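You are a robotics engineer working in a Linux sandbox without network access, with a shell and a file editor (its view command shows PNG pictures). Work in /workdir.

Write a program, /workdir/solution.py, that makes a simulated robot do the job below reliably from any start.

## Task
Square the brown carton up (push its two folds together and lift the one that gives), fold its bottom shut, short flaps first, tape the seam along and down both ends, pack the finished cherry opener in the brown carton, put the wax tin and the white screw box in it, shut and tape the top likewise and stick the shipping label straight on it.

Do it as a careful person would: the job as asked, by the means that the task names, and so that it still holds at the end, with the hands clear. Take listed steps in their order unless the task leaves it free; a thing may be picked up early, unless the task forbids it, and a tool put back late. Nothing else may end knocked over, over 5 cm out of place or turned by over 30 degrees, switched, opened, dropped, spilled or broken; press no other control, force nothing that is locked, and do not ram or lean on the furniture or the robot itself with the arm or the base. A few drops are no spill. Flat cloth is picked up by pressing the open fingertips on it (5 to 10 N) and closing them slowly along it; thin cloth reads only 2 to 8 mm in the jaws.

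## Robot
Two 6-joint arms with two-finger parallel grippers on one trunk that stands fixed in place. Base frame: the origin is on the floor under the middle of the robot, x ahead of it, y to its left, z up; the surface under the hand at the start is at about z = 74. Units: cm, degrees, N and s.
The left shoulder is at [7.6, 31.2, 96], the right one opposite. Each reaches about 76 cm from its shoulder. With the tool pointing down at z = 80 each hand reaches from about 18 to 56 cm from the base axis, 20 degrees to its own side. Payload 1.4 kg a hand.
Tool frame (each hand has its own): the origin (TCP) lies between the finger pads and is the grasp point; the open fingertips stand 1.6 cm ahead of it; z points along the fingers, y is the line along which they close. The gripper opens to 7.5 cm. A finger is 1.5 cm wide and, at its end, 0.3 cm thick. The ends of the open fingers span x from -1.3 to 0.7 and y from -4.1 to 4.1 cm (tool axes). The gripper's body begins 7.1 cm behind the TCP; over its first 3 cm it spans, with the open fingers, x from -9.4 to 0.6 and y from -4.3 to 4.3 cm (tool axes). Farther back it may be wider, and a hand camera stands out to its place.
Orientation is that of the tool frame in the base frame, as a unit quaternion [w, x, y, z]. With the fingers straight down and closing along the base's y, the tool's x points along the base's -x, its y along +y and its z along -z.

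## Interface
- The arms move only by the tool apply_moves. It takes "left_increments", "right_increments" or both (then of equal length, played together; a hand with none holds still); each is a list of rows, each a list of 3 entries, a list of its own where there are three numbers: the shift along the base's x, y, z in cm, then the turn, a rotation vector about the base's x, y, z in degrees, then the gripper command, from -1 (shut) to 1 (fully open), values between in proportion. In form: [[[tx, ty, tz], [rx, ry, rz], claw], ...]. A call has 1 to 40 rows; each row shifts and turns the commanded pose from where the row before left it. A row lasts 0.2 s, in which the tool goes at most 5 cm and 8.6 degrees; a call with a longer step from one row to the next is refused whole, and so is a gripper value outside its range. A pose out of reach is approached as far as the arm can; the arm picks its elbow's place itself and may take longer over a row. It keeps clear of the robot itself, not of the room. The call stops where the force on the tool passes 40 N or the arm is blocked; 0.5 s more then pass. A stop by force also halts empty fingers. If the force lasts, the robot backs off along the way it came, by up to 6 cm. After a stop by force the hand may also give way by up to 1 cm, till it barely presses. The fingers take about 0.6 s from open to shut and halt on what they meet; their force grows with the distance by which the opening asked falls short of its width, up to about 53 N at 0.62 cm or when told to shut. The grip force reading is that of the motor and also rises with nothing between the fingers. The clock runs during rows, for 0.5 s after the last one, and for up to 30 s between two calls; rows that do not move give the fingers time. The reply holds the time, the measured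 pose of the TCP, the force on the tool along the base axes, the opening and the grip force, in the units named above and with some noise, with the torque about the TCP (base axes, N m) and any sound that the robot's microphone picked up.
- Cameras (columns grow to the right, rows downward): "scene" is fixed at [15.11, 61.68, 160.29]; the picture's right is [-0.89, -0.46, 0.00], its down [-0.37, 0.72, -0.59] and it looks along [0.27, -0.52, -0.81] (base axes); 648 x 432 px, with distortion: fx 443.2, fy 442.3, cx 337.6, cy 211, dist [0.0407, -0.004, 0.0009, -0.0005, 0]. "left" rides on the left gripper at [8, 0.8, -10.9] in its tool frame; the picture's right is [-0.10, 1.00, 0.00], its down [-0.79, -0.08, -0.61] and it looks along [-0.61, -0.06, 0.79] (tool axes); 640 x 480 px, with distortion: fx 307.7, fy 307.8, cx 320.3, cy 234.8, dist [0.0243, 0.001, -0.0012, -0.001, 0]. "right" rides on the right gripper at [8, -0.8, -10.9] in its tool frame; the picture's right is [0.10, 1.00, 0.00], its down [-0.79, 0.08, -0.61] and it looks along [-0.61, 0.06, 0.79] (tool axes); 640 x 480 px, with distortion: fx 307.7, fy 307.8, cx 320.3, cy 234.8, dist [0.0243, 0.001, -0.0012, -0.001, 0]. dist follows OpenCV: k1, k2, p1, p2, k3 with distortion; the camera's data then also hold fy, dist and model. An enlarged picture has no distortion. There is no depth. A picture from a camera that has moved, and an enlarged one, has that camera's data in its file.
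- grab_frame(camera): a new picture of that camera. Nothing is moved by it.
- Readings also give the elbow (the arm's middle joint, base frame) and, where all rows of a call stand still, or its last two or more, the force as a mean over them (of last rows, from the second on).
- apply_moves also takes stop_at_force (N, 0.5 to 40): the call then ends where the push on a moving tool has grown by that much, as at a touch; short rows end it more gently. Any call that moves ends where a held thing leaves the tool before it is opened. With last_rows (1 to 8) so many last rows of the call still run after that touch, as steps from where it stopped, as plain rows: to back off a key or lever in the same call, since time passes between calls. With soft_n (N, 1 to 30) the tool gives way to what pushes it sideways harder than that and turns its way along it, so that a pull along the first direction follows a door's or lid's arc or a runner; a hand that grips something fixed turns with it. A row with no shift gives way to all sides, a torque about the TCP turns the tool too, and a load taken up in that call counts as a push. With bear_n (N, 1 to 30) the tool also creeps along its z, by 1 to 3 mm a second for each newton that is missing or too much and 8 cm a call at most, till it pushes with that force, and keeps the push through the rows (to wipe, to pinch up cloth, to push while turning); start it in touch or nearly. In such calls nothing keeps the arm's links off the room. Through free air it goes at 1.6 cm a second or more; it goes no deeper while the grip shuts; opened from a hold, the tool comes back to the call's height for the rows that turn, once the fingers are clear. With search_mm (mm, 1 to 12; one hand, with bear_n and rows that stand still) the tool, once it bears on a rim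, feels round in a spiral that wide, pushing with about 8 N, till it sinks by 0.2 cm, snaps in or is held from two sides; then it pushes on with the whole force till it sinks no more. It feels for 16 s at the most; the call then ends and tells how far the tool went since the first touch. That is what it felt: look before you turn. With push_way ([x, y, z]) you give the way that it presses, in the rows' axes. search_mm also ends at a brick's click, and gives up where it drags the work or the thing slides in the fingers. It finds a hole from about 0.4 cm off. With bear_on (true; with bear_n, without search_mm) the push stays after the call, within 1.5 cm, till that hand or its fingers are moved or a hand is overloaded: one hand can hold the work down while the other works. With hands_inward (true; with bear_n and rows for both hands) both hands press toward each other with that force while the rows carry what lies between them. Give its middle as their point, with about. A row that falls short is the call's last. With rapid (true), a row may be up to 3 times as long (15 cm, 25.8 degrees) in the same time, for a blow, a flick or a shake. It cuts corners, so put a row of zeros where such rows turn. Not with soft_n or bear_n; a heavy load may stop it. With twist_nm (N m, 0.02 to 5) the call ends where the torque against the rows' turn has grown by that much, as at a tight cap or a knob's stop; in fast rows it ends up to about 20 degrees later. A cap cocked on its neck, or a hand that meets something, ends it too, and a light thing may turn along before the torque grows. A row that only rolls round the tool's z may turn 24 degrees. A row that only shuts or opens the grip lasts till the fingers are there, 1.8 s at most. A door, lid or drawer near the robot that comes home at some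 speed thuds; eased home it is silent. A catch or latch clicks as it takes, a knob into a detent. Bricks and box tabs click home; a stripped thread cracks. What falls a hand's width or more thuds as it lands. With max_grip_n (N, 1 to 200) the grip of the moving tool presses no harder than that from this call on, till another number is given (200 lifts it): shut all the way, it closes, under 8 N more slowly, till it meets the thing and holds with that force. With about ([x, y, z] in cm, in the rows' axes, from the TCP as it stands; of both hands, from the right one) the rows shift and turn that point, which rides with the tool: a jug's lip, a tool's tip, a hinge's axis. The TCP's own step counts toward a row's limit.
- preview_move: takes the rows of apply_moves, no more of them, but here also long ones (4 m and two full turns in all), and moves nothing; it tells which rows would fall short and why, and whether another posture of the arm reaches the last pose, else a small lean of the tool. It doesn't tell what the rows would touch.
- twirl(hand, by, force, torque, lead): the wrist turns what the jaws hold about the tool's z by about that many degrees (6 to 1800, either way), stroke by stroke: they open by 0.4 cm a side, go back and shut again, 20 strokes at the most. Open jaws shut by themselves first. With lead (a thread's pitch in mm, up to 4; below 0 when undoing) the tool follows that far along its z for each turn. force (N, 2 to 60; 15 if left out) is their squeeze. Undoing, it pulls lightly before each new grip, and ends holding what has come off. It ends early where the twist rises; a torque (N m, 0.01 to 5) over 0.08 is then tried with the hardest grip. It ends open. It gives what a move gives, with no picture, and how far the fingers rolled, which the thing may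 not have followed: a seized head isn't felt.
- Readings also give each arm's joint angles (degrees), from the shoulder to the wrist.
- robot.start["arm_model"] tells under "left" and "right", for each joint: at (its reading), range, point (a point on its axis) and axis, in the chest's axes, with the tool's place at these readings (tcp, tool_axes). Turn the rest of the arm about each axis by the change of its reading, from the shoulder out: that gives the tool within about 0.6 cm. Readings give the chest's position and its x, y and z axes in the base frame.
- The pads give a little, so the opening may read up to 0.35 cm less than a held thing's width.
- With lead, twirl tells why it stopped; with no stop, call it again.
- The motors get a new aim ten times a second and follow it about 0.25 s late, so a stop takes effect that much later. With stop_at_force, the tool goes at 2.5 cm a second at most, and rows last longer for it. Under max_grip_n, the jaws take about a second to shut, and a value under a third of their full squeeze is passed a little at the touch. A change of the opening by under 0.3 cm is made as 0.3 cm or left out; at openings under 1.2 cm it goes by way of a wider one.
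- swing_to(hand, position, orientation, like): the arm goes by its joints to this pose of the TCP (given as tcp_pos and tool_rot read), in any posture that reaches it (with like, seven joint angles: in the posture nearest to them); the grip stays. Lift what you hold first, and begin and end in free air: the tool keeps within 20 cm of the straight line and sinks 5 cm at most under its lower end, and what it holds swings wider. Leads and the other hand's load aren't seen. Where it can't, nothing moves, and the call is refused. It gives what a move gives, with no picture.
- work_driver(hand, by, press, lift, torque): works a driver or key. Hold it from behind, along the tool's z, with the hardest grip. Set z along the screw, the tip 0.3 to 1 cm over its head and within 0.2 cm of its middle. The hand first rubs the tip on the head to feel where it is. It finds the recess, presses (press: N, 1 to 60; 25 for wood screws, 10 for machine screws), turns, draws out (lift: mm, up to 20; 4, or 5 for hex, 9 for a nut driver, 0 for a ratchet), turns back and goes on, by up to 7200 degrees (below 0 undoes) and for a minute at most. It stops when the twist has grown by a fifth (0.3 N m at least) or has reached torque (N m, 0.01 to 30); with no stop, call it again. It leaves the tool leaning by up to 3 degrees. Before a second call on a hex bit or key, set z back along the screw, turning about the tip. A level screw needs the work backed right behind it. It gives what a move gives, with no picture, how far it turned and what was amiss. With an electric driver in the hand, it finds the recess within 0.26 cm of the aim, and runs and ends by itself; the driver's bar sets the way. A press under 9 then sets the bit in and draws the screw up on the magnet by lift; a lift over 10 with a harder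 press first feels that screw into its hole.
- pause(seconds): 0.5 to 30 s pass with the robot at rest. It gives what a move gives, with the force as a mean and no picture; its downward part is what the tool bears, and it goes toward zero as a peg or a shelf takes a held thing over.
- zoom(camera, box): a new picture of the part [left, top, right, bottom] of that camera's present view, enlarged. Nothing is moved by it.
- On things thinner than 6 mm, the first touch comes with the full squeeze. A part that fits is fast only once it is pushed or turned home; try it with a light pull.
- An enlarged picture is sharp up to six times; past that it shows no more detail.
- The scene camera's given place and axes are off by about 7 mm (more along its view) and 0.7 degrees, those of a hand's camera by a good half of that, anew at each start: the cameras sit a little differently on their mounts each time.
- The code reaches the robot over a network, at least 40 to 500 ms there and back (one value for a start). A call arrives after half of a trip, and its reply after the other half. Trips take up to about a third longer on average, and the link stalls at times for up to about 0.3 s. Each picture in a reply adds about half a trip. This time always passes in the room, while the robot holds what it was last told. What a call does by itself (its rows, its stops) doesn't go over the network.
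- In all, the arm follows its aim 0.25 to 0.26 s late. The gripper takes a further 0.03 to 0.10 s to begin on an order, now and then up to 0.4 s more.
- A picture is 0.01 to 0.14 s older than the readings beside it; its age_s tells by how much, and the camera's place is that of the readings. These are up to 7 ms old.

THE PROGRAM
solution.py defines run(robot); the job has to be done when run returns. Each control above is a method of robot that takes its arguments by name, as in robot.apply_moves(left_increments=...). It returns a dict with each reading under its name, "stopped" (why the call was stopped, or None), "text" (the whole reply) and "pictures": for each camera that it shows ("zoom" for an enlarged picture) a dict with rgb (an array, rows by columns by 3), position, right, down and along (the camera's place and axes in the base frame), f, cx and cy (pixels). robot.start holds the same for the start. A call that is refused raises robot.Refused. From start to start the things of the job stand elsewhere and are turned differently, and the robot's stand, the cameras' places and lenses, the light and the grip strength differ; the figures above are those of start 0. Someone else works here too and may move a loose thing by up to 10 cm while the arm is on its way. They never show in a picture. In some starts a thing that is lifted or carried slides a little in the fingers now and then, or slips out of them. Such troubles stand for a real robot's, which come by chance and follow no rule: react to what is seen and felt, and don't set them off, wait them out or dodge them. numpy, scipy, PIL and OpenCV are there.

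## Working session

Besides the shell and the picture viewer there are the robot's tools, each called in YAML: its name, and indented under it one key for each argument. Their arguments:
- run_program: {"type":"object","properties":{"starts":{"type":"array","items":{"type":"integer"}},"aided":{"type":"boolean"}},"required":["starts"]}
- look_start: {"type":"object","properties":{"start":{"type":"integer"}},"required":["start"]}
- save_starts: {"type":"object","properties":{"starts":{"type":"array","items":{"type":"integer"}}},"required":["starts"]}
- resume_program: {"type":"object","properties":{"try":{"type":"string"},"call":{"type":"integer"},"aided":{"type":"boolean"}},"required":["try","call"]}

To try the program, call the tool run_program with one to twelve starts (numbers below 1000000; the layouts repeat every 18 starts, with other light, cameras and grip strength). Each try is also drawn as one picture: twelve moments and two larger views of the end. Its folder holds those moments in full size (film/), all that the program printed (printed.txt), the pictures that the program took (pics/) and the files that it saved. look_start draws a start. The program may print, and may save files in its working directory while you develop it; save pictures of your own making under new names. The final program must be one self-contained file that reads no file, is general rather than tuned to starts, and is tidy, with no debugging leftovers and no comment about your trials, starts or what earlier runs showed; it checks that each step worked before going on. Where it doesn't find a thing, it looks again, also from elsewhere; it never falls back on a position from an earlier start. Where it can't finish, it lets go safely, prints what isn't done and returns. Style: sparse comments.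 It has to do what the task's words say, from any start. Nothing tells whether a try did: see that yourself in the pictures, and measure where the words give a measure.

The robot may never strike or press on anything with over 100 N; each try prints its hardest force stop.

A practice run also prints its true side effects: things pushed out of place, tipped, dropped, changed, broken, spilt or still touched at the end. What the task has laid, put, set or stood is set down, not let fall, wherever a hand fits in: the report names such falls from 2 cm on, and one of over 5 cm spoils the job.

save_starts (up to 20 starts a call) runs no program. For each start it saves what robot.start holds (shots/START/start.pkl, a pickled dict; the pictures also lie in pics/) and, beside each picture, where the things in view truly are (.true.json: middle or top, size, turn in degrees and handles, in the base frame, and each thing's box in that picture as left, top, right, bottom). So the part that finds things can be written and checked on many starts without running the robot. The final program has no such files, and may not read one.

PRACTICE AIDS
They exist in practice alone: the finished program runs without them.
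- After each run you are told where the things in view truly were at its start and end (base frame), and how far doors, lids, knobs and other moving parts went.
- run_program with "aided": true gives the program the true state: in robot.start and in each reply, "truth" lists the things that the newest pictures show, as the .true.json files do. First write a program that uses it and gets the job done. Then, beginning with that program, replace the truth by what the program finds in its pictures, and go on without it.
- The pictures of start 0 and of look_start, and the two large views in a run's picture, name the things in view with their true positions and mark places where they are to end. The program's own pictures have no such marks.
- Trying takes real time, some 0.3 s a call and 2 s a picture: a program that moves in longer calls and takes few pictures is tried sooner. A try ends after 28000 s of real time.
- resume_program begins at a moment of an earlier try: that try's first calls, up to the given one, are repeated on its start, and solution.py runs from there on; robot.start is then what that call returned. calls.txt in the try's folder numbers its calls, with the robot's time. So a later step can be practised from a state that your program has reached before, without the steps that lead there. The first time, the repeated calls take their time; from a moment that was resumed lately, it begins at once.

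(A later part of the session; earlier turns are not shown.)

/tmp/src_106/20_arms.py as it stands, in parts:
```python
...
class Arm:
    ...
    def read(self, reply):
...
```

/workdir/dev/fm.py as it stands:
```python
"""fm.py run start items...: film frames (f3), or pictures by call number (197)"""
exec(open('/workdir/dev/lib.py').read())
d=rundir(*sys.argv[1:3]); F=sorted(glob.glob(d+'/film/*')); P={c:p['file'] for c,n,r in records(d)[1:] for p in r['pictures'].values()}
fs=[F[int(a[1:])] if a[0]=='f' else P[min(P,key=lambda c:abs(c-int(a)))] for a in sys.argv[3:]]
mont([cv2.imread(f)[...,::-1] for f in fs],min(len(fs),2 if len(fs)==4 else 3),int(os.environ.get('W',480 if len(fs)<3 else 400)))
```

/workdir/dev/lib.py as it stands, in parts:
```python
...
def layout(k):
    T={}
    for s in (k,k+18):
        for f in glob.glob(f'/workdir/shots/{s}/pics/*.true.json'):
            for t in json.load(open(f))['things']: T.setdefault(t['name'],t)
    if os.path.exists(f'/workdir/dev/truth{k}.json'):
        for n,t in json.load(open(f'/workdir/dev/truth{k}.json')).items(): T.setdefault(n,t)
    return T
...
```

```bash
cd /workdir && for s in 201 214; do echo == $s; sed -n '/== 13/,$p' runs/106_start$s/printed.txt | cut -c1-200 | head -24; done; cat > /tmp/a.py <<'E'
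exec(open('/workdir/dev/lib.py').read())
for k in range(18):
    T=layout(k)
    for n,t in T.items():
        if 'label' in n or 'feeder' in n or 'printer' in n: print(k,n,{a:b for a,b in t.items() if a not in('name','box')})
E
dev/py /tmp/a.py
```

```text
== 201
== 13 stick the label on #663 t1538 cpu67
#667 see k-1 [41.1 0.1 -0. ] 90 92 90 90 90 d [0.1 0.1 -0. ] m0.85/1
#669 locate label 55 -46 34
#675 !! the label is not between the fingers grasp<take_label<stick_label
#683 see k-1 [41. -0.2 -0.2] 90 92 90 90 90 d [-0.1 -0.3 -0.2] m0.94/1
#685 locate label 45 -31 -5
#693 !! the label was not seen in the hand see_load<lay_label<stick_label
#700 see k-1 [41.1 -0.1 -0.3] 90 92 90 90 90 d [0.1 0.1 -0. ] m0.97/1
#702 label False m0.22
#706 locate label False
#708 locate label False
#710 locate label 42 -31 -5
#717 !! the label was not seen in the hand see_load<lay_label<stick_label
#724 see k-1 [41. 0. -0.1] 90 92 90 90 90 d [-0.1 0.2 0.2] m0.98/1
#726 label False m0.17
#730 locate label False
#732 locate label False
#734 locate label False
#736 locate label 45 -33 -5
#745 !! the label was not seen in the hand see_load<lay_label<stick_label
#752 see k-1 [41. -0.1 -0.3] 90 92 90 90 90 d [0. -0.2 -0.2] m0.97/1
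#754 label False m0.15
#758 locate label False
#760 locate label False
== 214
== 13 stick the label on #679 t1557 cpu61
#683 see k-1 [42.1 4. -0.3] 89 96 90 91 90 d [0. -0. -0.1] m0.92/1
#685 locate label 71 -37 22
#690 !! the right hand meets something settle<grasp<take_label<stick_label
#698 see k-1 [41.9 3.8 -0.3] 89 96 90 91 90 d [-0.2 -0.2 0.1] m0.93/1
#700 locate label 71 -37 22
#707 stopped in row 1 (right hand): the force on the tool passed its limit send<move<grip<grasp
#707 !! stopped in row 1 (right hand): the force on the tool passed its limit at 40 N (the readings are from after the stop); the commanded pose is now the measured one move<grip<grasp<take_label<stic
#713 stopped in row 7 (right hand): the held thing left the tool; the comma send<travel<look<see_carton
#713 !! stopped in row 7 (right hand): the held thing left the tool; the commanded pose is now the measured one travel<look<see_carton<stick_label
#720 see k-1 [42. 3.8 0.1] 89 96 90 91 90 d [0.1 0. 0.4] m0.95/1
#722 locate label False
#724 locate label False
#726 locate label 53 -22 29
#736 !! the label was not seen in the hand see_load<lay_label<stick_label
#743 see k-1 [42. 3.9 -0.3] 89 96 90 91 90 d [-0. 0.1 -0.4] m1.02/1
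#745 label False m0.11
#749 locate label False
#751 locate label False
#753 locate label False
#755 locate label 53 -22 -61
#755 !! the right hand has no room to work choose<take_label<stick_label
#762 see k-1 [42. 3.8 -0.4] 89 96 90 91 90 d [0. -0.1 -0.1] m0.93/1
#764 locate label False
0 shipping label {'centre': [68.4, -42.1, 81.5], 'size': [7.6, 11.4, 0.0], 'yaw': -106.0, 'tilt': 0, 'foot_top_z': [81.4, 81.6]}
0 label feeder {'centre': [70.9, -42.8, 77.7], 'size': [12.0, 11.8, 7.5], 'yaw': -106.0, 'tilt': 0, 'foot_top_z': [74.0, 81.5], 'call': 36}
1 shipping label {'centre': [54.3, -34.8, 81.5], 'size': [7.6, 11.4, 0.0], 'yaw': -85.0, 'tilt': 0, 'foot_top_z': [81.4, 81.6]}
1 label feeder {'centre': [56.9, -34.5, 77.7], 'size': [12.0, 11.8, 7.5], 'yaw': -85.0, 'tilt': 0, 'foot_top_z': [74.0, 81.5], 'call': 38}
2 shipping label {'centre': [76.4, -35.1, 81.5], 'size': [7.6, 11.4, 0.0], 'yaw': -105.0, 'tilt': 0, 'foot_top_z': [81.4, 81.6]}
2 label feeder {'centre': [78.9, -35.7, 77.7], 'size': [12.0, 11.8, 7.5], 'yaw': -105.0, 'tilt': 0, 'foot_top_z': [74.0, 81.5], 'call': 36}
3 shipping label {'centre': [55.5, -46.0, 81.5], 'size': [7.6, 11.4, 0.0], 'yaw': -56.0, 'tilt': 0, 'foot_top_z': [81.4, 81.6]}
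3 label feeder {'centre': [57.7, -44.6, 77.7], 'size': [12.0, 11.8, 7.5], 'yaw': -56.0, 'tilt': 0, 'foot_top_z': [74.0, 81.5], 'call': 36}
4 shipping label {'centre': [59.5, -44.0, 81.5], 'size': [7.6, 11.4, 0.0], 'yaw': -90.0, 'tilt': 0, 'foot_top_z': [81.4, 81.6]}
4 label feeder {'centre': [62.1, -44.0, 77.7], 'size': [12.0, 11.8, 7.5], 'yaw': -90.0, 'tilt': 0, 'foot_top_z': [74.0, 81.5], 'call': 36}
5 shipping label {'centre': [76.1, -29.7, 81.5], 'size': [7.6, 11.4, 0.0], 'yaw': -125.0, 'tilt': 0, 'foot_top_z': [81.4, 81.6]}
5 label feeder {'centre': [78.2, -31.2, 77.7], 'size': [12.0, 11.8, 7.5], 'yaw': -125.0, 'tilt': 0, 'foot_top_z': [74.0, 81.5], 'call': 36}
6 shipping label {'centre': [63.6, -37.0, 81.5], 'size': [7.6, 11.4, 0.0], 'yaw': -98.0, 'tilt': 0, 'foot_top_z': [81.4, 81.6]}
7 shipping label {'centre': [59.5, -39.0, 81.5], 'size': [7.6, 11.4, 0.0], 'yaw': -90.0, 'tilt': 0, 'foot_top_z': [81.4, 81.6]}
7 label feeder {'centre': [62.1, -39.0, 77.7], 'size': [12.0, 11.8, 7.5], 'yaw': -90.0, 'tilt': 0, 'foot_top_z': [74.0, 81.5], 'call': 36}
8 shipping label {'centre': [61.6, -34.7, 81.5], 'size': [7.6, 11.4, 0.0], 'yaw': -93.0, 'tilt': 0, 'foot_top_z': [81.4, 81.6]}
9 shipping label {'centre': [64.5, -29.0, 81.5], 'size': [7.6, 11.4, 0.0], 'yaw': -90.0, 'tilt': 0, 'foot_top_z': [81.4, 81.6]}
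10 shipping label {'centre': [65.0, -45.5, 81.5], 'size': [7.6, 11.4, 0.0], 'yaw': -81.0, 'tilt': 0, 'foot_top_z': [81.4, 81.6]}
10 label feeder {'centre': [67.5, -45.1, 77.7], 'size': [12.0, 11.8, 7.5], 'yaw': -81.0, 'tilt': 0, 'foot_top_z': [74.0, 81.5], 'call': 36}
11 shipping label {'centre': [76.8, -39.0, 81.5], 'size': [7.6, 11.4, 0.0], 'yaw': -85.0, 'tilt': 0, 'foot_top_z': [81.4, 81.6]}
12 shipping label {'centre': [59.5, -34.0, 81.5], 'size': [7.6, 11.4, 0.0], 'yaw': -90.0, 'tilt': 0, 'foot_top_z': [81.4, 81.6]}
13 shipping label {'centre': [64.5, -44.0, 81.5], 'size': [7.6, 11.4, 0.0], 'yaw': -90.0, 'tilt': 0, 'foot_top_z': [81.4, 81.6]}
13 label feeder {'centre': [67.1, -44.0, 77.7], 'size': [12.0, 11.8, 7.5], 'yaw': -90.0, 'tilt': 0, 'foot_top_z': [74.0, 81.5], 'call': 36}
14 shipping label {'centre': [63.3, -39.1, 81.5], 'size': [7.6, 11.4, 0.0], 'yaw': -77.0, 'tilt': 0, 'foot_top_z': [81.4, 81.6]}
15 shipping label {'centre': [69.2, -32.8, 81.5], 'size': [7.6, 11.4, 0.0], 'yaw': -74.0, 'tilt': 0, 'foot_top_z': [81.4, 81.6]}
15 label feeder {'centre': [71.7, -32.1, 77.7], 'size': [12.0, 11.8, 7.5], 'yaw': -74.0, 'tilt': 0, 'foot_top_z': [74.0, 81.5], 'call': 36}
16 shipping label {'centre': [72.0, -35.8, 81.5], 'size': [7.6, 11.4, 0.0], 'yaw': -66.0, 'tilt': 0, 'foot_top_z': [81.4, 81.6]}
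16 label feeder {'centre': [74.4, -34.7, 77.7], 'size': [12.0, 11.8, 7.5], 'yaw': -66.0, 'tilt': 0, 'foot_top_z': [74.0, 81.5], 'call': 36}
17 shipping label {'centre': [64.5, -39.0, 81.5], 'size': [7.6, 11.4, 0.0], 'yaw': -90.0, 'tilt': 0, 'foot_top_z': [81.4, 81.6]}
```

```bash
cd /workdir && W=640 dev/py dev/fm.py 106 214 685 696 700 712 && cp dev/m.png /tmp/m1.png;  W=640 dev/py dev/fm.py 106 201 669 681 685 690
```

```text
(no output)
```

View /tmp/m1.png

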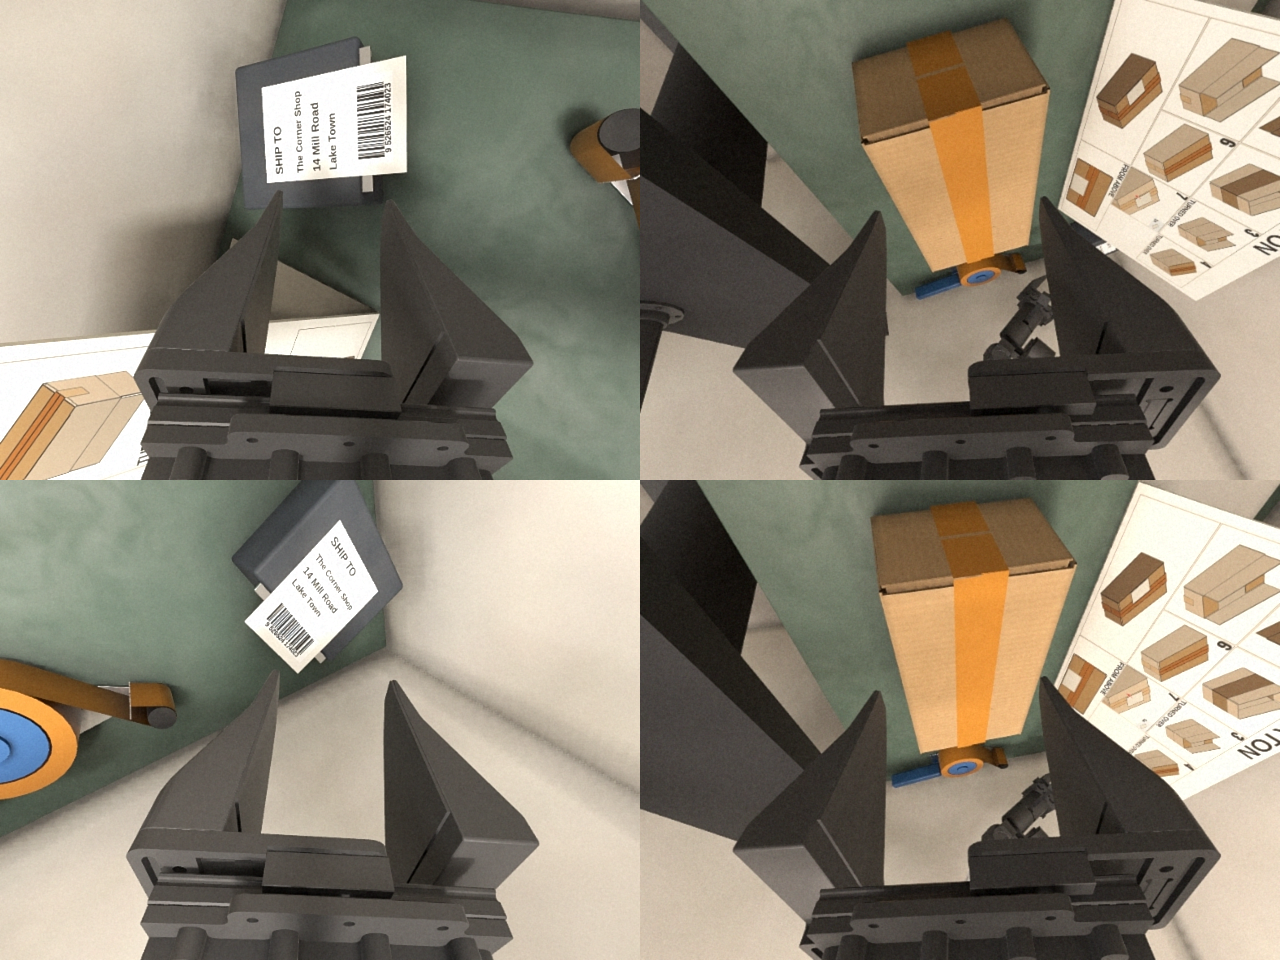

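```bash
cd /workdir && cat dev/x.py dev/build.py dev/hooks.py | cut -c1-250; cat src/30_vision.py | sed -n '1,200p'
```

```text
once(11)
"""build.py [final] [extra.py ...] [from=RUN:START:STEP] [stop=K] [v]"""
import sys,glob,pickle,base64,zlib,os
src=''.join(open(f).read() for f in sorted(glob.glob('/workdir/src/[0-9]*.py')))
A=sys.argv[1:]
if 'final' not in A:
    src="import os; os.environ['OPENBLAS_NUM_THREADS']='1'; "+src+open('/workdir/dev/hooks.py').read()
    if os.path.exists('/workdir/dev/probes.py'): src+=open('/workdir/dev/probes.py').read()
    for a in A:
        if a.endswith('.py'): src+=open('/workdir/dev/'+a).read()
        if a=='v': src+='DEV.verbose=True\n'
        if a.startswith('stop='): src+=f'DEV.stop={a[5:]}\n'
        if a.startswith('from='):
            r,s,k=a[5:].split(':'); d=f'{int(r):03d}_start{s}'; st=pickle.load(open(f'/workdir/runs/{d}/step{int(k):02d}.pkl','rb'))
            src+=f'DEV.resume=pickle.loads(zlib.decompress(base64.b64decode({base64.b64encode(zlib.compress(pickle.dumps(st)))!r})))\n'; print('resume',d,'call',st[1])
compile(src,'s','exec'); open('/workdir/solution.py','w').write(src); print(len(src.splitlines()),'lines')
import subprocess
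r=subprocess.run(['/workdir/dev/py','-c','''
import runpy,ast,builtins
G=runpy.run_path("/workdir/solution.py"); T=ast.parse(open("/workdir/solution.py").read())
N=list(ast.walk(T))
known=set(G)|set(dir(builtins))|{n.id for n in N if isinstance(n,ast.Name) and not isinstance(n.ctx,ast.Load)}|{n.arg for n in N if isinstance(n,ast.arg)}|{getattr(n,"name",0) for n in N}
bad={n.id for n in N if isinstance(n,ast.Name)}-known
A={n.attr for n in N if isinstance(n,ast.Attribute) and isinstance(n.ctx,ast.Store)}|set(dir(G["Job"]))|set(dir(G["Arm"]))|set(dir(G["View"]))
bad|={n.attr for n in N if isinstance(n,ast.Attribute) and getattr(n.value,"id",0) in("self","arm")}-A
if bad: print("UNDEFINED",bad)
'''],capture_output=True,text=True); print((r.stdout+r.stderr)[-600:],end='')


# ======================= development hooks =======================
import pickle, io, time, base64, zlib, traceback, sys, os
cv2.setNumThreads(1)
np.set_printoptions(precision=1,suppress=True,linewidth=250)
class DEV: calls=0; resume=None; truth={}; job=None; log=None; t=0; stop=None; verbose=False; offline=False; start=None; t0=time.process_time()
def say(*a): print(' '.join(' '.join(str(round(float(x),2)) if isinstance(x,(float,np.floating)) else str(x) for x in a).split()).replace('[ ','['),flush=True)
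def freeze(job):
    G=globals()
    class P(pickle.Pickler):
        def persistent_id(s,o):
            if o is job.robot: return 'robot'
            n=getattr(o,'__name__',None) if callable(o) else None
            if n and G.get(n) is o: return n
    f=io.BytesIO(); P(f).dump(job); return f.getvalue()
def thaw(data,robot):
    class U(pickle.Unpickler):
        def persistent_load(s,n): return robot if n=='robot' else globals()[n]
    job=U(io.BytesIO(data)).load(); keep=Eyes.__init__; Eyes.__init__=lambda s,r: None
    job.__dict__={**Job(robot).__dict__,**job.__dict__}; Eyes.__init__=keep
    if job.gun_home is None: job.gun_home=HERE
    return job
class Proxy:
    def __init__(s,robot): s.r=robot; s.start=robot.start; s.Refused=robot.Refused; s.note('start',{},robot.start)
    def note(s,name,kw,rep):
        DEV.t=rep.get('t',DEV.t)
        if rep.get('truth') and rep.get('pictures'): DEV.truth.update({t['name']:dict(t,call=DEV.calls) for t in rep['truth']})
        if DEV.offline: return
        if DEV.log is None: DEV.log=open('rec.pkl','wb')
        r=dict(rep); r['pictures']={n:{k:v for k,v in p.items() if k!='rgb' or name=='start'} for n,p in (rep.get('pictures') or {}).items()}
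        pickle.dump((DEV.calls,name,r),DEV.log); DEV.log.flush()
    def __getattr__(s,name):
        f=getattr(s.r,name)
        def g(**kw):
            rep=f(**kw); DEV.calls+=1; s.note(name,kw,rep); return rep
        return g
_take=Motion.take
def take(self,reply,*a):
    if 'sent' in reply:
        for b,s in zip(self.arms,reply["sent"]): b.sent=s
    if not DEV.offline: pickle.dump((DEV.calls,'sent',[a.sent for a in self.arms]),DEV.log)
    h=reply.get('heard')
    if a and a[0] and 'blocked' in (reply['stopped'] or ''): say(f'#{DEV.calls} droop',reply['stopped'].split('(')[1][0])
    elif reply['stopped'] or (h and str(h)!='rip') or 'out of reach' in reply['text']:
        say(f'#{DEV.calls}',(reply['stopped'] or '')[:70],h or '','REACH' if 'out of reach' in reply['text'] else '','<'.join(f'{f.name}' for f in traceback.extract_stack()[-3:-7:-1]))
    _take(self,reply,*a)
    if DEV.verbose: say(f'#{DEV.calls}',*[x for a in self.arms for x in (a.name[0],apply(a.pose,a.point),'e',apply(a.pose,a.point)-apply(a.goal,a.point),'F',a.felt().round(0),a.opening)],h or '')
Motion.take=take
_attempt=Job.attempt
def checkpoint(self,k):
    if not DEV.offline: pickle.dump((k,DEV.calls,freeze(self)),open(f'step{k:02d}.pkl','wb'))
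_work,_steps=Job.work,Job.steps
def work(self,first=0):
    DEV.k=first; Job.steps=lambda s: _steps(s)[first:]
    try: _work(self)
    finally: Job.steps=_steps
if 'first' not in _work.__code__.co_varnames: Job.work=work
def attempt(self,*a):
    k,step=a if len(a)==2 else (DEV.k,a[0]); DEV.k=k+1
    checkpoint(self,k)
    if DEV.stop is not None and k>=DEV.stop: say('halt at',k,f'#{DEV.calls} t{DEV.t:.0f} cpu{time.process_time()-DEV.t0:.0f}'); raise SystemExit
    say(f'== {k} {_steps(self)[k][0]} #{DEV.calls} t{DEV.t:.0f} cpu{time.process_time()-DEV.t0:.0f}')
    _attempt(self,*(k,step)[Job.work is work:])
    if k==len(_steps(self))-1: checkpoint(self,k+1); say(f'== end #{DEV.calls} t{DEV.t:.0f} cpu{time.process_time()-DEV.t0:.0f}')
Job.attempt=attempt
def run(robot):
    try:
        if DEV.resume:
            k,DEV.calls,data=DEV.resume; DEV.job=job=thaw(data,Proxy(robot))
        else: k=0; DEV.job=job=Job(Proxy(robot))
        if DEV.start: k=DEV.start(job,k)
        if k is not None: job.work(k)
    except SystemExit: pass
    except Exception: print(traceback.format_exc()[-1500:])
    if not DEV.offline: print(' '*2500)
# ---------------------------------------------------------------- pictures

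def hand_solids(opening):
    finger = np.array([(0.7, 0, 1.6), (-1.3, 0, 1.6), (-1.3, 0.4, 1.6), (0.7, 0.4, 1.6), (0.8, 0, -7.1),
                       (-9.4, 0, -7.1), (0.8, 2.8, -6.5), (0.8, 2.6, -4.5), (-4, 3, -5)]) + (0, opening / 2, 0)
    return [block((-9.5, 1.5), (-5.75, 5.75), (-14.7, -6.9))] + [Solid(HERE, finger * (1, s, 1), None) for s in (1, -1)]


class View:
    """An undistorted picture with the pose of its camera."""

    def __init__(self, picture, cast=(0, 0)):
        self.f, self.mid, self.cast = picture["f"], vec(picture["cx"], picture["cy"]), cast
        ideal = np.array([[self.f, 0, self.mid[0]], [0, self.f, self.mid[1]], [0, 0, 1]])
        lens = ideal.copy()
        lens[1, 1] = picture.get("fy", self.f)
        height, width = picture["rgb"].shape[:2]
        u, v = cv2.initUndistortRectifyMap(lens, np.array(picture.get("dist", [0.0] * 5)), None, ideal, (width, height), cv2.CV_32F)
        rgb = cv2.remap(np.ascontiguousarray(picture["rgb"]), u, v, cv2.INTER_LINEAR, borderMode=cv2.BORDER_REPLICATE)
        self.rgb = cv2.GaussianBlur(rgb, (0, 0), 0.8)
        self.size = vec(width, height)
        self.hidden = self.rim = (u < 0) | (v < 0) | (u > width - 1) | (v > height - 1)
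        ahead = unit(vec(*picture["along"]))
        down = unit(np.cross(ahead, picture["right"]))
        self.pose = at(*picture["position"])
        self.pose[:3, :3] = vec(np.cross(down, ahead), down, ahead)

    def tones(self):
        """Log ratios of red to green and of green to blue, and brightness."""
        r, g, b = cv2.split(np.log(self.rgb + np.float32(6)))
        return r - g - np.float32(self.cast[0]), g - b - np.float32(self.cast[1]), np.exp(np.maximum(np.maximum(r, g), b)) - 6

    def edges(self):
        light = np.log(self.rgb[..., 0] + np.float32(20))
        return ramp(cv2.morphologyEx(light, cv2.MORPH_GRADIENT, np.ones((5, 5))), 0.12, 0.24)

    def project(self, points):
        d = (points - pos(self.pose)) @ self.pose[:3, :3]
        return self.mid + self.f * d[..., :2] / np.maximum(d[..., 2:], 1e-3)

    def sees(self, points):
        return sample(self.hidden, self.project(points), 1.0) == 0

    def ray(self, uv):
        xy = (uv - self.mid) / self.f
        return along(self.pose, vec(xy[..., 0], xy[..., 1], 1))

    def paint(self, solids, grow=0):
        mask = np.zeros(self.rim.shape, np.uint8)
        for solid in solids:
            points = corners([solid])
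            depth = (points - pos(self.pose)) @ self.pose[:3, 2] - 1
            ahead, behind = points[depth > 0], points[depth <= 0]
            if len(ahead):
                share = depth[depth > 0][:, None] / (depth[depth > 0][:, None] - depth[depth <= 0])
                cuts = ahead[:, None] + (behind - ahead[:, None]) * share[..., None]
                uv = self.project(np.vstack([ahead, cuts.reshape(-1, 3)]))
                cv2.fillConvexPoly(mask, cv2.convexHull(np.round(uv * 8).astype(np.int32)), 1, shift=3)
        return (cv2.dilate(mask, np.ones((2 * grow + 1,) * 2, np.uint8)) if grow else mask) > 0

    def paint_balls(self, centres, radii):
        mask = np.zeros(self.rim.shape, np.uint8)
        depths = (centres - pos(self.pose)) @ self.pose[:3, 2]
        for uv, radius, depth in zip(self.project(centres), radii, depths):
            if depth > radius:
                cv2.circle(mask, (int(uv[0]), int(uv[1])), int(self.f * radius / depth) + 4, 1, -1)
        return mask > 0


def sample(image, uv, outside=0.0):
    places = np.clip(uv, -9, 9999).astype(np.float32).reshape(-1, uv.shape[-2], 2)
    got = cv2.remap(np.asarray(image, np.float32), places, None, cv2.INTER_LINEAR, borderValue=outside)
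    return got.reshape(uv.shape[:-1] + image.shape[2:])


def shown(views, colour, points):
    """For each point, how well the views that see it agree with a colour, and how many do see it."""
    total, count = 0, 0
    for view in views:
        seen = view.sees(points)
        total, count = total + seen * sample(colour(*view.tones()), view.project(points)), count + seen
    return total / np.maximum(count, 1), count


def outline(view, solids, pitch=6):
    """Points on the solids' common silhouette, as corner pairs and shares between them, with outward normals."""
    points = corners(solids)
    firsts = np.cumsum([0] + [len(s.corners) for s in solids])
    edges = np.vstack([s.edges + k for s, k in zip(solids, firsts)])
    span = norm(np.diff(view.project(points)[edges], axis=1)[:, 0], axis=1)
    count = np.clip(np.round(span / pitch), span > 2.5, 80).astype(int)
    pairs = np.repeat(edges, count, axis=0)
    share = np.concatenate([(np.arange(n) + 0.5) / max(n, 1) for n in count])[:, None]
    a, b = points[pairs[:, 0]], points[pairs[:, 1]]
    marks = a + (b - a) * share
    uv = view.project(marks)
    normal = unit((view.project(marks + (b - a) * 1e-3) - uv)[:, ::-1] * (1, -1))
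    if not len(uv):
        return pairs, share, normal
    one, other = sample(view.paint(solids), np.array([uv + 1.5 * normal, uv - 1.5 * normal]))
    keep = (np.abs(one - other) > 0.7) & ((marks - pos(view.pose)) @ view.pose[:3, 2] > 3)
    keep &= np.all((uv > 6) & (uv < view.size - 7), axis=1)
    return pairs[keep], share[keep], (normal * np.sign(other - one)[:, None])[keep]


def find_edges(view, score, uv, normal, reach):
    """How far along each normal the thing ends in the picture, whether it does, and whether that could be seen."""
    steps = np.arange(-reach - 4, reach + 5)
    lines = uv[:, None] + normal[:, None] * steps[:, None]
    inside, hidden = sample(score, lines) / 255, sample(view.hidden, lines, 1.0) > 0
    k = np.arange(4, len(steps) - 4)
    drop = (inside[:, k - 2] + inside[:, k - 3] - inside[:, k + 2] - inside[:, k + 3]) / 2
    drop[hidden[:, k - 4] | hidden[:, k] | hidden[:, k + 4]] = 0
    change = norm(np.gradient(sample(view.rgb, lines), axis=1), axis=2)
    sharp = change[:, k] / (change[:, k] + 15)
    best = np.argmax((drop > 0.4) * (drop + sharp) * (1 - 0.35 * np.abs(steps[k]) / reach), axis=1)
    rows = np.arange(len(uv))
    near = k[best][:, None] + np.arange(-2, 3)
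    weight = change[rows[:, None], near] ** 2 + 1e-6
    return (steps[near] * weight).sum(1) / weight.sum(1), drop[rows, best] > 0.4, ~hidden[:, reach:reach + 9].any(1)


def fit(views, model, guess, spread, reaches=(24, 14, 8, 4, 3), start=None):
    """Fit a model's silhouettes to pictures; model(x) gives solids by their colour and may move the cameras.

    Returns the parameters and the share of the visible outline that matches."""
    guess, spread = np.array(guess, float), np.array(spread, float)
    x = np.array(guess if start is None else start, float)
    free = np.flatnonzero(spread)
    scores = [(view, colour, (255 * colour(*view.tones())).astype(np.uint8)) for view in views for colour in model(x)]

    def seen(x):
        points = {colour: corners(solids) for colour, solids in model(x).items()}
        return [view.project(points[colour][pairs[:, 0]] * (1 - share) + points[colour][pairs[:, 1]] * share)
                for (view, colour, _), (pairs, share, _) in zip(scores, marks)]

    def across(x):
        return np.concatenate([(uv * mark[2]).sum(1) for uv, mark in zip(seen(x), marks)])

    for reach in reaches:
        parts = model(x)
        marks = [outline(view, parts[colour]) for view, colour, _ in scores]
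        found = [find_edges(view, score, uv, mark[2], reach)
                 for (view, _, score), uv, mark in zip(scores, seen(x), marks) if len(uv)]
        if not found:
            return x, 0.0
        gap, good, clear = (np.concatenate(part) for part in zip(*found))
        now = across(x)
        slope = np.column_stack([across(x + np.eye(len(x))[i] * spread[i] * 0.01) - now for i in free]) * 100
        step = np.zeros(len(free))
        for scale in (reach, reach / 2, reach / 4, reach / 4):
            weight = good / (1 + ((gap - slope @ step) / scale) ** 2) / (2 + reach / 2) ** 2
            step = np.linalg.solve(slope.T @ (slope * weight[:, None]) + np.eye(len(free)),
                                   slope.T @ (weight * gap) - (x - guess)[free] / spread[free])
        x[free] += step * spread[free]
    size = norm(np.ptp(corners(sum(model(x).values(), [])), axis=0))
    return x, np.sum(good & (np.abs(gap - slope @ step) < 0.7 * reach)) / max(clear.sum(), 2 * size)


def search(views, colour, solids, height, xs, ys, yaws, taken=(), count=3, cell=0.5):
    """The likeliest places (x, y, yaw) of a shape whose section at this height has a colour."""
    X, Y = np.meshgrid(np.arange(*xs, cell), np.arange(*ys, cell))
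    score, seen = shown(views, colour, vec(X, Y, height))
    for solid in taken:
        score[distance(vec(X, Y, np.c_[[0.5, 3]][..., None] + TABLE), solid).min(0) < 0.7] = 0
    plan = ((score - 0.4) * (seen > 0)).astype(np.float32)
    half = int(norm(corners(solids)[:, :2], axis=1).max() / cell) + 5
    matches = []
    for angle in yaws:
        shape = np.zeros((2 * half + 1,) * 2, np.float32)
        for solid in placed(rz(angle), solids):
            cv2.fillConvexPoly(shape, cv2.convexHull(np.round(corners([solid])[:, :2] / cell + half).astype(np.int32)), 1)
        ring = cv2.dilate(shape, np.ones((9, 9), np.uint8)) - cv2.dilate(shape, np.ones((3, 3), np.uint8))
        matches.append(cv2.filter2D(plan, -1, shape / shape.sum() - 0.7 * ring / ring.sum(), borderType=cv2.BORDER_CONSTANT))
    best, angles = np.max(matches, 0), np.argmax(matches, 0)
    places = []
    for _ in range(count):
        k = best.argmax()
        places.append(vec(X.flat[k], Y.flat[k], yaws[angles.flat[k]]))
        best[np.hypot(X - X.flat[k], Y - Y.flat[k]) < 4] = -9
    return places
```

```bash
cd /workdir && sed -n '1,135p' src/60_carton.py; grep -n "label" dev/probes.py | cut -c1-250
```

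```text
# ---------------------------------------------------------------- the carton

WORK_SPOT = vec(37, 0)
RISE = {1: HIGH / 2 + FLAP, 0: LYING, -1: HIGH / 2 + BOARD}  # by quarter turns: bottom up, lying, upright
SHEAR, FLAPS, LONG_FLAPS, SHORT_FLAPS = 3, [4, 5, 6, 7], [4, 6], [5, 7]
FORK = 2.0  # with one fingertip on the table, this opening sets the other level with the raised fold


def lean(arm, pitch, inward, camera=1):
    """A hand set by its fingertips, leaning in from its own side, the camera outside (1) or inside (-1)."""
    return ry(pitch) @ rz(-arm.side * inward) @ ry(90) @ rz(90 * arm.side * camera) @ BY_TIP


def lower_fold(shear, x):
    return at(x, (LONG + WIDE * sincos(shear)[1]) / 2)


def edge_points(solids):
    ends = np.vstack([corners([solid])[solid.edges] for solid in solids])
    points = np.linspace(ends[:, 0], ends[:, 1], 7).reshape(-1, 3)
    return points[np.unique(np.round(points / 1.5), axis=0, return_index=True)[1]]


class Carton(Eyes):
    """Shapes and turns the carton. Its state: x, y, yaw, shear, and the four flaps of the end in work."""

    def __init__(self, robot):
        super().__init__(robot)
        self.state, self.turns, self.sealed, self.packed, self.doubted = None, 0, False, {}, None

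    def look_round(self):
        self.state = np.r_[self.survey(), FLAT, np.zeros(4)]

    def shape(self, shear, flaps):
        return carton_solids(shear, *(([90] * 4, flaps) if self.sealed else (flaps, [0] * 4)))

    def standing(self, state, turns):
        return placed(on_table(state) @ at(z=RISE[turns]) @ ry(90 * turns), self.shape(state[SHEAR], state[FLAPS]))

    def note_carton(self, part=slice(0), value=0):
        self.state[part] = value
        self.room["carton"] = self.standing(self.state, self.turns)
        for name, pose in self.packed.items():
            self.room["carton"] += placed(on_table(self.state) @ pose, KINDS[name].bulk)

    @property
    def mouth(self):
        """The middle of the upper end, at the long flaps' hinges."""
        return on_table(self.state) @ at(z=RISE[self.turns] + HIGH / 2)

    def long_flap(self, side):
        return 5 + side * self.turns

    def flap_angle(self, views, solids, flap, expected):
        """The angle at which a flap's rim lies best on the edges of brown patches."""
        own, end, length = solids[3 * (flap - 4) + 1 + self.sealed], 2 * self.sealed - 1, (LONG, WIDE)[flap % 2]
        rim = np.vstack([vec(FLAP, np.linspace(0.8, length - 0.8, 20)), vec(*grid(np.linspace(3, 7.6, 6), (0.15, length - 0.15)))])
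        angles = np.arange(-6, 103, 3)
        rim, face = (apply(own.frame @ ry(end * (expected - angles)), vec(end * p[:, 0], p[:, 1], 0))
                     for p in (rim, np.clip(rim, 0.8, (FLAP - 0.7, length - 0.8))))
        total, count = 0, 0
        for view in views:
            uv, eye = view.project(rim), pos(view.pose)
            seen = view.sees(rim) & (norm(rim - eye, axis=2) > 15)
            seen &= ~np.any([behind(rim, eye, solid) for solid in solids if solid is not own], 0)
            total += (seen * sample(view.edges(), uv) * sample(brown(*view.tones()), view.project(face))).sum(1)
            count += seen.sum(1)
        shut = 0.6 * (angles == 90) * (expected > 75)  # a shut flap shows hardly any rim
        score = np.maximum(total / np.maximum(count, 12), shut) + 0.1 * ramp(np.abs(angles - expected), 16, 8)
        weight = ramp(score - score.max(), -0.15, 0) * (np.abs(angles - angles[score.argmax()]) < 10)
        return weight @ angles / weight.sum()

    def fit_carton(self, views, state, turns, flaps=(), shear=2, reaches=(36, 24, 14, 8, 5, 4)):
        """The state that fits the views best, and the match. Each camera may wobble a little."""
        cameras = [view.pose for view in views]
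        inside = [block((-7.5, 7.5), (-14, 14), (1, HIGH))] if turns else []

        def model(x):
            for view, camera, wobble in zip(views, cameras, x[8:].reshape(-1, 3)):
                view.pose = camera @ at(z=-30) @ turn(wobble) @ at(z=30)
            return {brown: self.standing(x, turns) + placed(on_table(x), inside)}

        wobbles = np.tile((0.25, 0.25, 0.4), len(views))
        spread = np.r_[3, 3, 8, shear, np.ones(4), wobbles]
        x, match = fit(views, model, np.r_[state, 0 * wobbles], spread, reaches)
        if len(flaps):
            x[flaps] = [self.flap_angle(views, model(x)[brown], flap, x[flap]) for flap in flaps]
            x, match = fit(views, model, np.r_[x[:8], 0 * wobbles], spread, reaches[1:])
        model(np.r_[state, 0 * wobbles])
        return x[:8], match

    def see_carton(self, flaps=(), shears=(), tipped=False, glances=()):
        """Measure the carton and the flaps named, and return the views. It may have other shears, or have tipped."""
        eyes = [arm for arm in self.arms if not arm.load] * 2
        sides = [turns for turns in RISE if tipped and turns != self.turns and (self.sealed or turns >= 0)]
        guesses = [(np.r_[self.state[:3] + shift, shear, self.state[FLAPS]], turns)
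                   for shift in sorted(vec(*grid([0, -8, 8], [0, -8, 8], [0, -30, 30])), key=norm)
                   for turns in (self.turns, *sides) for shear in (self.state[SHEAR], *shears)]
        for span, count, least in (((32, 46), len(guesses) // 3, 0.72), ((40, 55), len(guesses), 0.58)):
            views = [self.look(arm, corners(self.room["carton"]), span, vec(x, 0.6 * arm.side, 0.9), 30, ("carton",))
                     for arm, x in zip(eyes, (0, -0.45))] + list(glances)
            best = (0,)
            for k, (state, turns) in enumerate(guesses[:count]):
                if best[0] < 0.75:
                    state, match = self.fit_carton(views, state, turns, flaps, 15 if shears else 1 if self.sealed else 4)
                    best = max(best, (match - 0.05 * (turns != self.turns) - 0.02 * (k > 0), state, turns), key=lambda b: b[0])
            if best[0] > least:
                _, self.state, self.turns = best
                self.note_carton()
                return views
        raise Trouble("the carton was not found")

    def confirm_carton(self):
        """A last glance from where the hands hover. A doubt that a full look has laid to rest is not raised again."""
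        views = [self.snap(arm) for arm in self.arms if not arm.load]
        state, match = self.fit_carton(views, self.state, self.turns, reaches=(30, 16, 10, 7))
        doubted, self.doubted = self.doubted, None
        if (match < 0.4 or norm(state[:2] - self.state[:2]) > 2.3) and (doubted is None or norm(doubted - self.state[:2]) > 1):
            self.doubted = self.state[:2].copy()
            raise Trouble("the carton is not where it was")

    def gap(self, points, skip=("carton",)):
        """The least gap between each stack of points and what stands on or over the table."""
        solids = [PLATFORM] + [s for name, parts in self.room.items() if name not in ("top", *skip) for s in parts]
        return np.min([distance(points, solid).min(-1) for solid in solids], 0)

    def footing(self, spots):
        """By how much the standing carton would keep within the table's near edge at each spot."""
        return apply(inv(self.place["table"]), spots)[..., 0] + TABLE_HALF[0] - LYING

    def fold_pose(self, arm, frame, shear, gap=0, fork=FORK):
        """The left fingertips on the lower fold, which is the frame's origin; the right ones on the fold that rises."""
        if arm is self.left:
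            slant = np.interp(shear, (20, 95, 120), (22, 35, 58))
23:TRUE={'leaflet':('leaflet',rz(90)@at(-9.65)),'gun':('blue tape gun',at(14.1,-5.1)),'opener':('finished cherry opener',rz(180)),'tin':('wax tin',HERE),'label':('shipping label',rz(90)),'box':('white screw box',HERE)}
103:@wrap(Job,'see_label')
105:    r=go(); t=tr('shipping label'); c=DEV.truth.get('brown carton'); say(f' #{DEV.calls} label',r,f'm{DEV.match:.2f}',*((apply(inv(s.mouth)@s.G,vec(*t['centre'])),t['yaw']-c['yaw']-90,t['tilt']) if t else ())); return r
```

```bash
cd /workdir && cat dev/ed.py; sed -n '1,40p' dev/probes.py | cut -c1-260; grep -n "def once" -A8 dev/probes.py | cut -c1-200
```

```text
import glob
def F(k): return glob.glob(f'/workdir/src/{k}_*.py')[0] if isinstance(k,int) else '/workdir/dev/'+k
def sub(k,a,b,all=False):
    s=open(F(k)).read(); assert s.count(a)==1 or (all and a in s),(k,s.count(a),a); open(F(k),'w').write(s.replace(a,b))
def redef(k,name,text):
    """replace a def (method or function) by name"""
    import re
    s=open(F(k)).read(); m=re.search(r'^( *)def '+name+r'\(.*\n(?:(?:\1 +.*)?\n)*',s,re.M); assert m,name
    old=m.group(0); tail=old[len(old.rstrip('\n')):]
    open(F(k),'w').write(s[:m.start()]+(text.strip('\n')+tail if text else '')+s[m.end():])
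def tr(n):
    t=DEV.truth.get(n); return t if t and t.get('call',0)>=DEV.calls-4 else None
def true_carton(job):
    c=tr('brown carton')
    if not c: return None
    now=lambda n:(tr('brown carton '+n) or {}).get('now',np.nan)
    f=tr('brown carton front top flap'); g=tr('brown carton front bottom flap')
    ax=-vec(*f['axis']) if f else vec(*g['axis']) if g else None
    y=np.degrees(np.arctan2(-ax[0],ax[1])) if ax is not None else c['yaw']+90
    sh=np.nanmean([now('left wall'),now('right wall'),180-now('back wall')]) if any(tr('brown carton '+w+' wall') for w in('left','right','back')) else 90
    P=getattr(job,'G',HERE)@at(*c['centre'])@rz(y)@at(job.turns*8.38,-8.2*sincos(sh)[1])
    return np.r_[pos(P)[:2],yaw(P),sh,[now(f'{w} {"top" if job.sealed else "bottom"} flap') for w in('front','left','back','right')]],c['tilt'],c['centre'][2]
def wrap(cls,name):
    def deco(f):
        old=getattr(cls,name); setattr(cls,name,lambda s,*a,**k: f(lambda: old(s,*a,**k),s,*a,**k))
    return deco
def ints(a): return ' '.join('?' if x!=x else str(int(round(x))) for x in a)
@wrap(Job,'look_round')
def _(go,s):
    go(); c=DEV.truth.get('brown carton')
    if c: s.G=on_table(s.state)@inv(on_table((*c['centre'][:2],c['yaw']+90))@at(y=-8.2))
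    say('found',s.state[:3],*[f'{n[:3]} {thing_error(s,n)}' for n in s.place if n!='table'])
TRUE={'leaflet':('leaflet',rz(90)@at(-9.65)),'gun':('blue tape gun',at(14.1,-5.1)),'opener':('finished cherry opener',rz(180)),'tin':('wax tin',HERE),'label':('shipping label',rz(90)),'box':('white screw box',HERE)}
def thing_error(s,n):
    t=DEV.truth.get(TRUE[n][0])
    if not t or not hasattr(s,'G'): return ints((*pos(s.place[n])[:2],yaw(s.place[n])))
    e=inv(s.G@on_table((*t['centre'][:2],t['yaw']))@TRUE[n][1])@s.place[n]
    return f'{e[0,3]:.1f},{e[1,3]:.1f},{0 if n=="tin" else (yaw(e)+90)%180-90:.0f}'
DEV.fits=[]
@wrap(Job,'fit_carton')
def _(go,s,*a,**k): r=go(); DEV.fits.append(r); return r
@wrap(Job,'see_carton')
def _(go,s,*a,**k):
    DEV.fits.clear(); was=s.state.copy()
    try: return go()
    finally:
        t=true_carton(s)
        if DEV.fits: say(f' #{DEV.calls} see k{s.turns}',s.state[:3],ints(s.state[3:]),'d',(s.state-was)[:3],f'm{max(f[1] for f in DEV.fits):.2f}/{len(DEV.fits)}',*(('| e',(s.state-t[0])[:3],ints(t[0][3:]),'tilt',t[1]) if t else ()))
@wrap(Job,'confirm_carton')
def _(go,s):
87:def once(n=0):
88-    left=[n]
89-    @wrap(Job,'back_off')
90-    def _(go,s,e):
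91-        go(); left[0]-=1
92-        if left[0]<0: raise SystemExit
93-
94-def inside(s,n):
95-    s.robot.grab_frame(camera='scene'); t=DEV.truth.get(TRUE[n][0])
```

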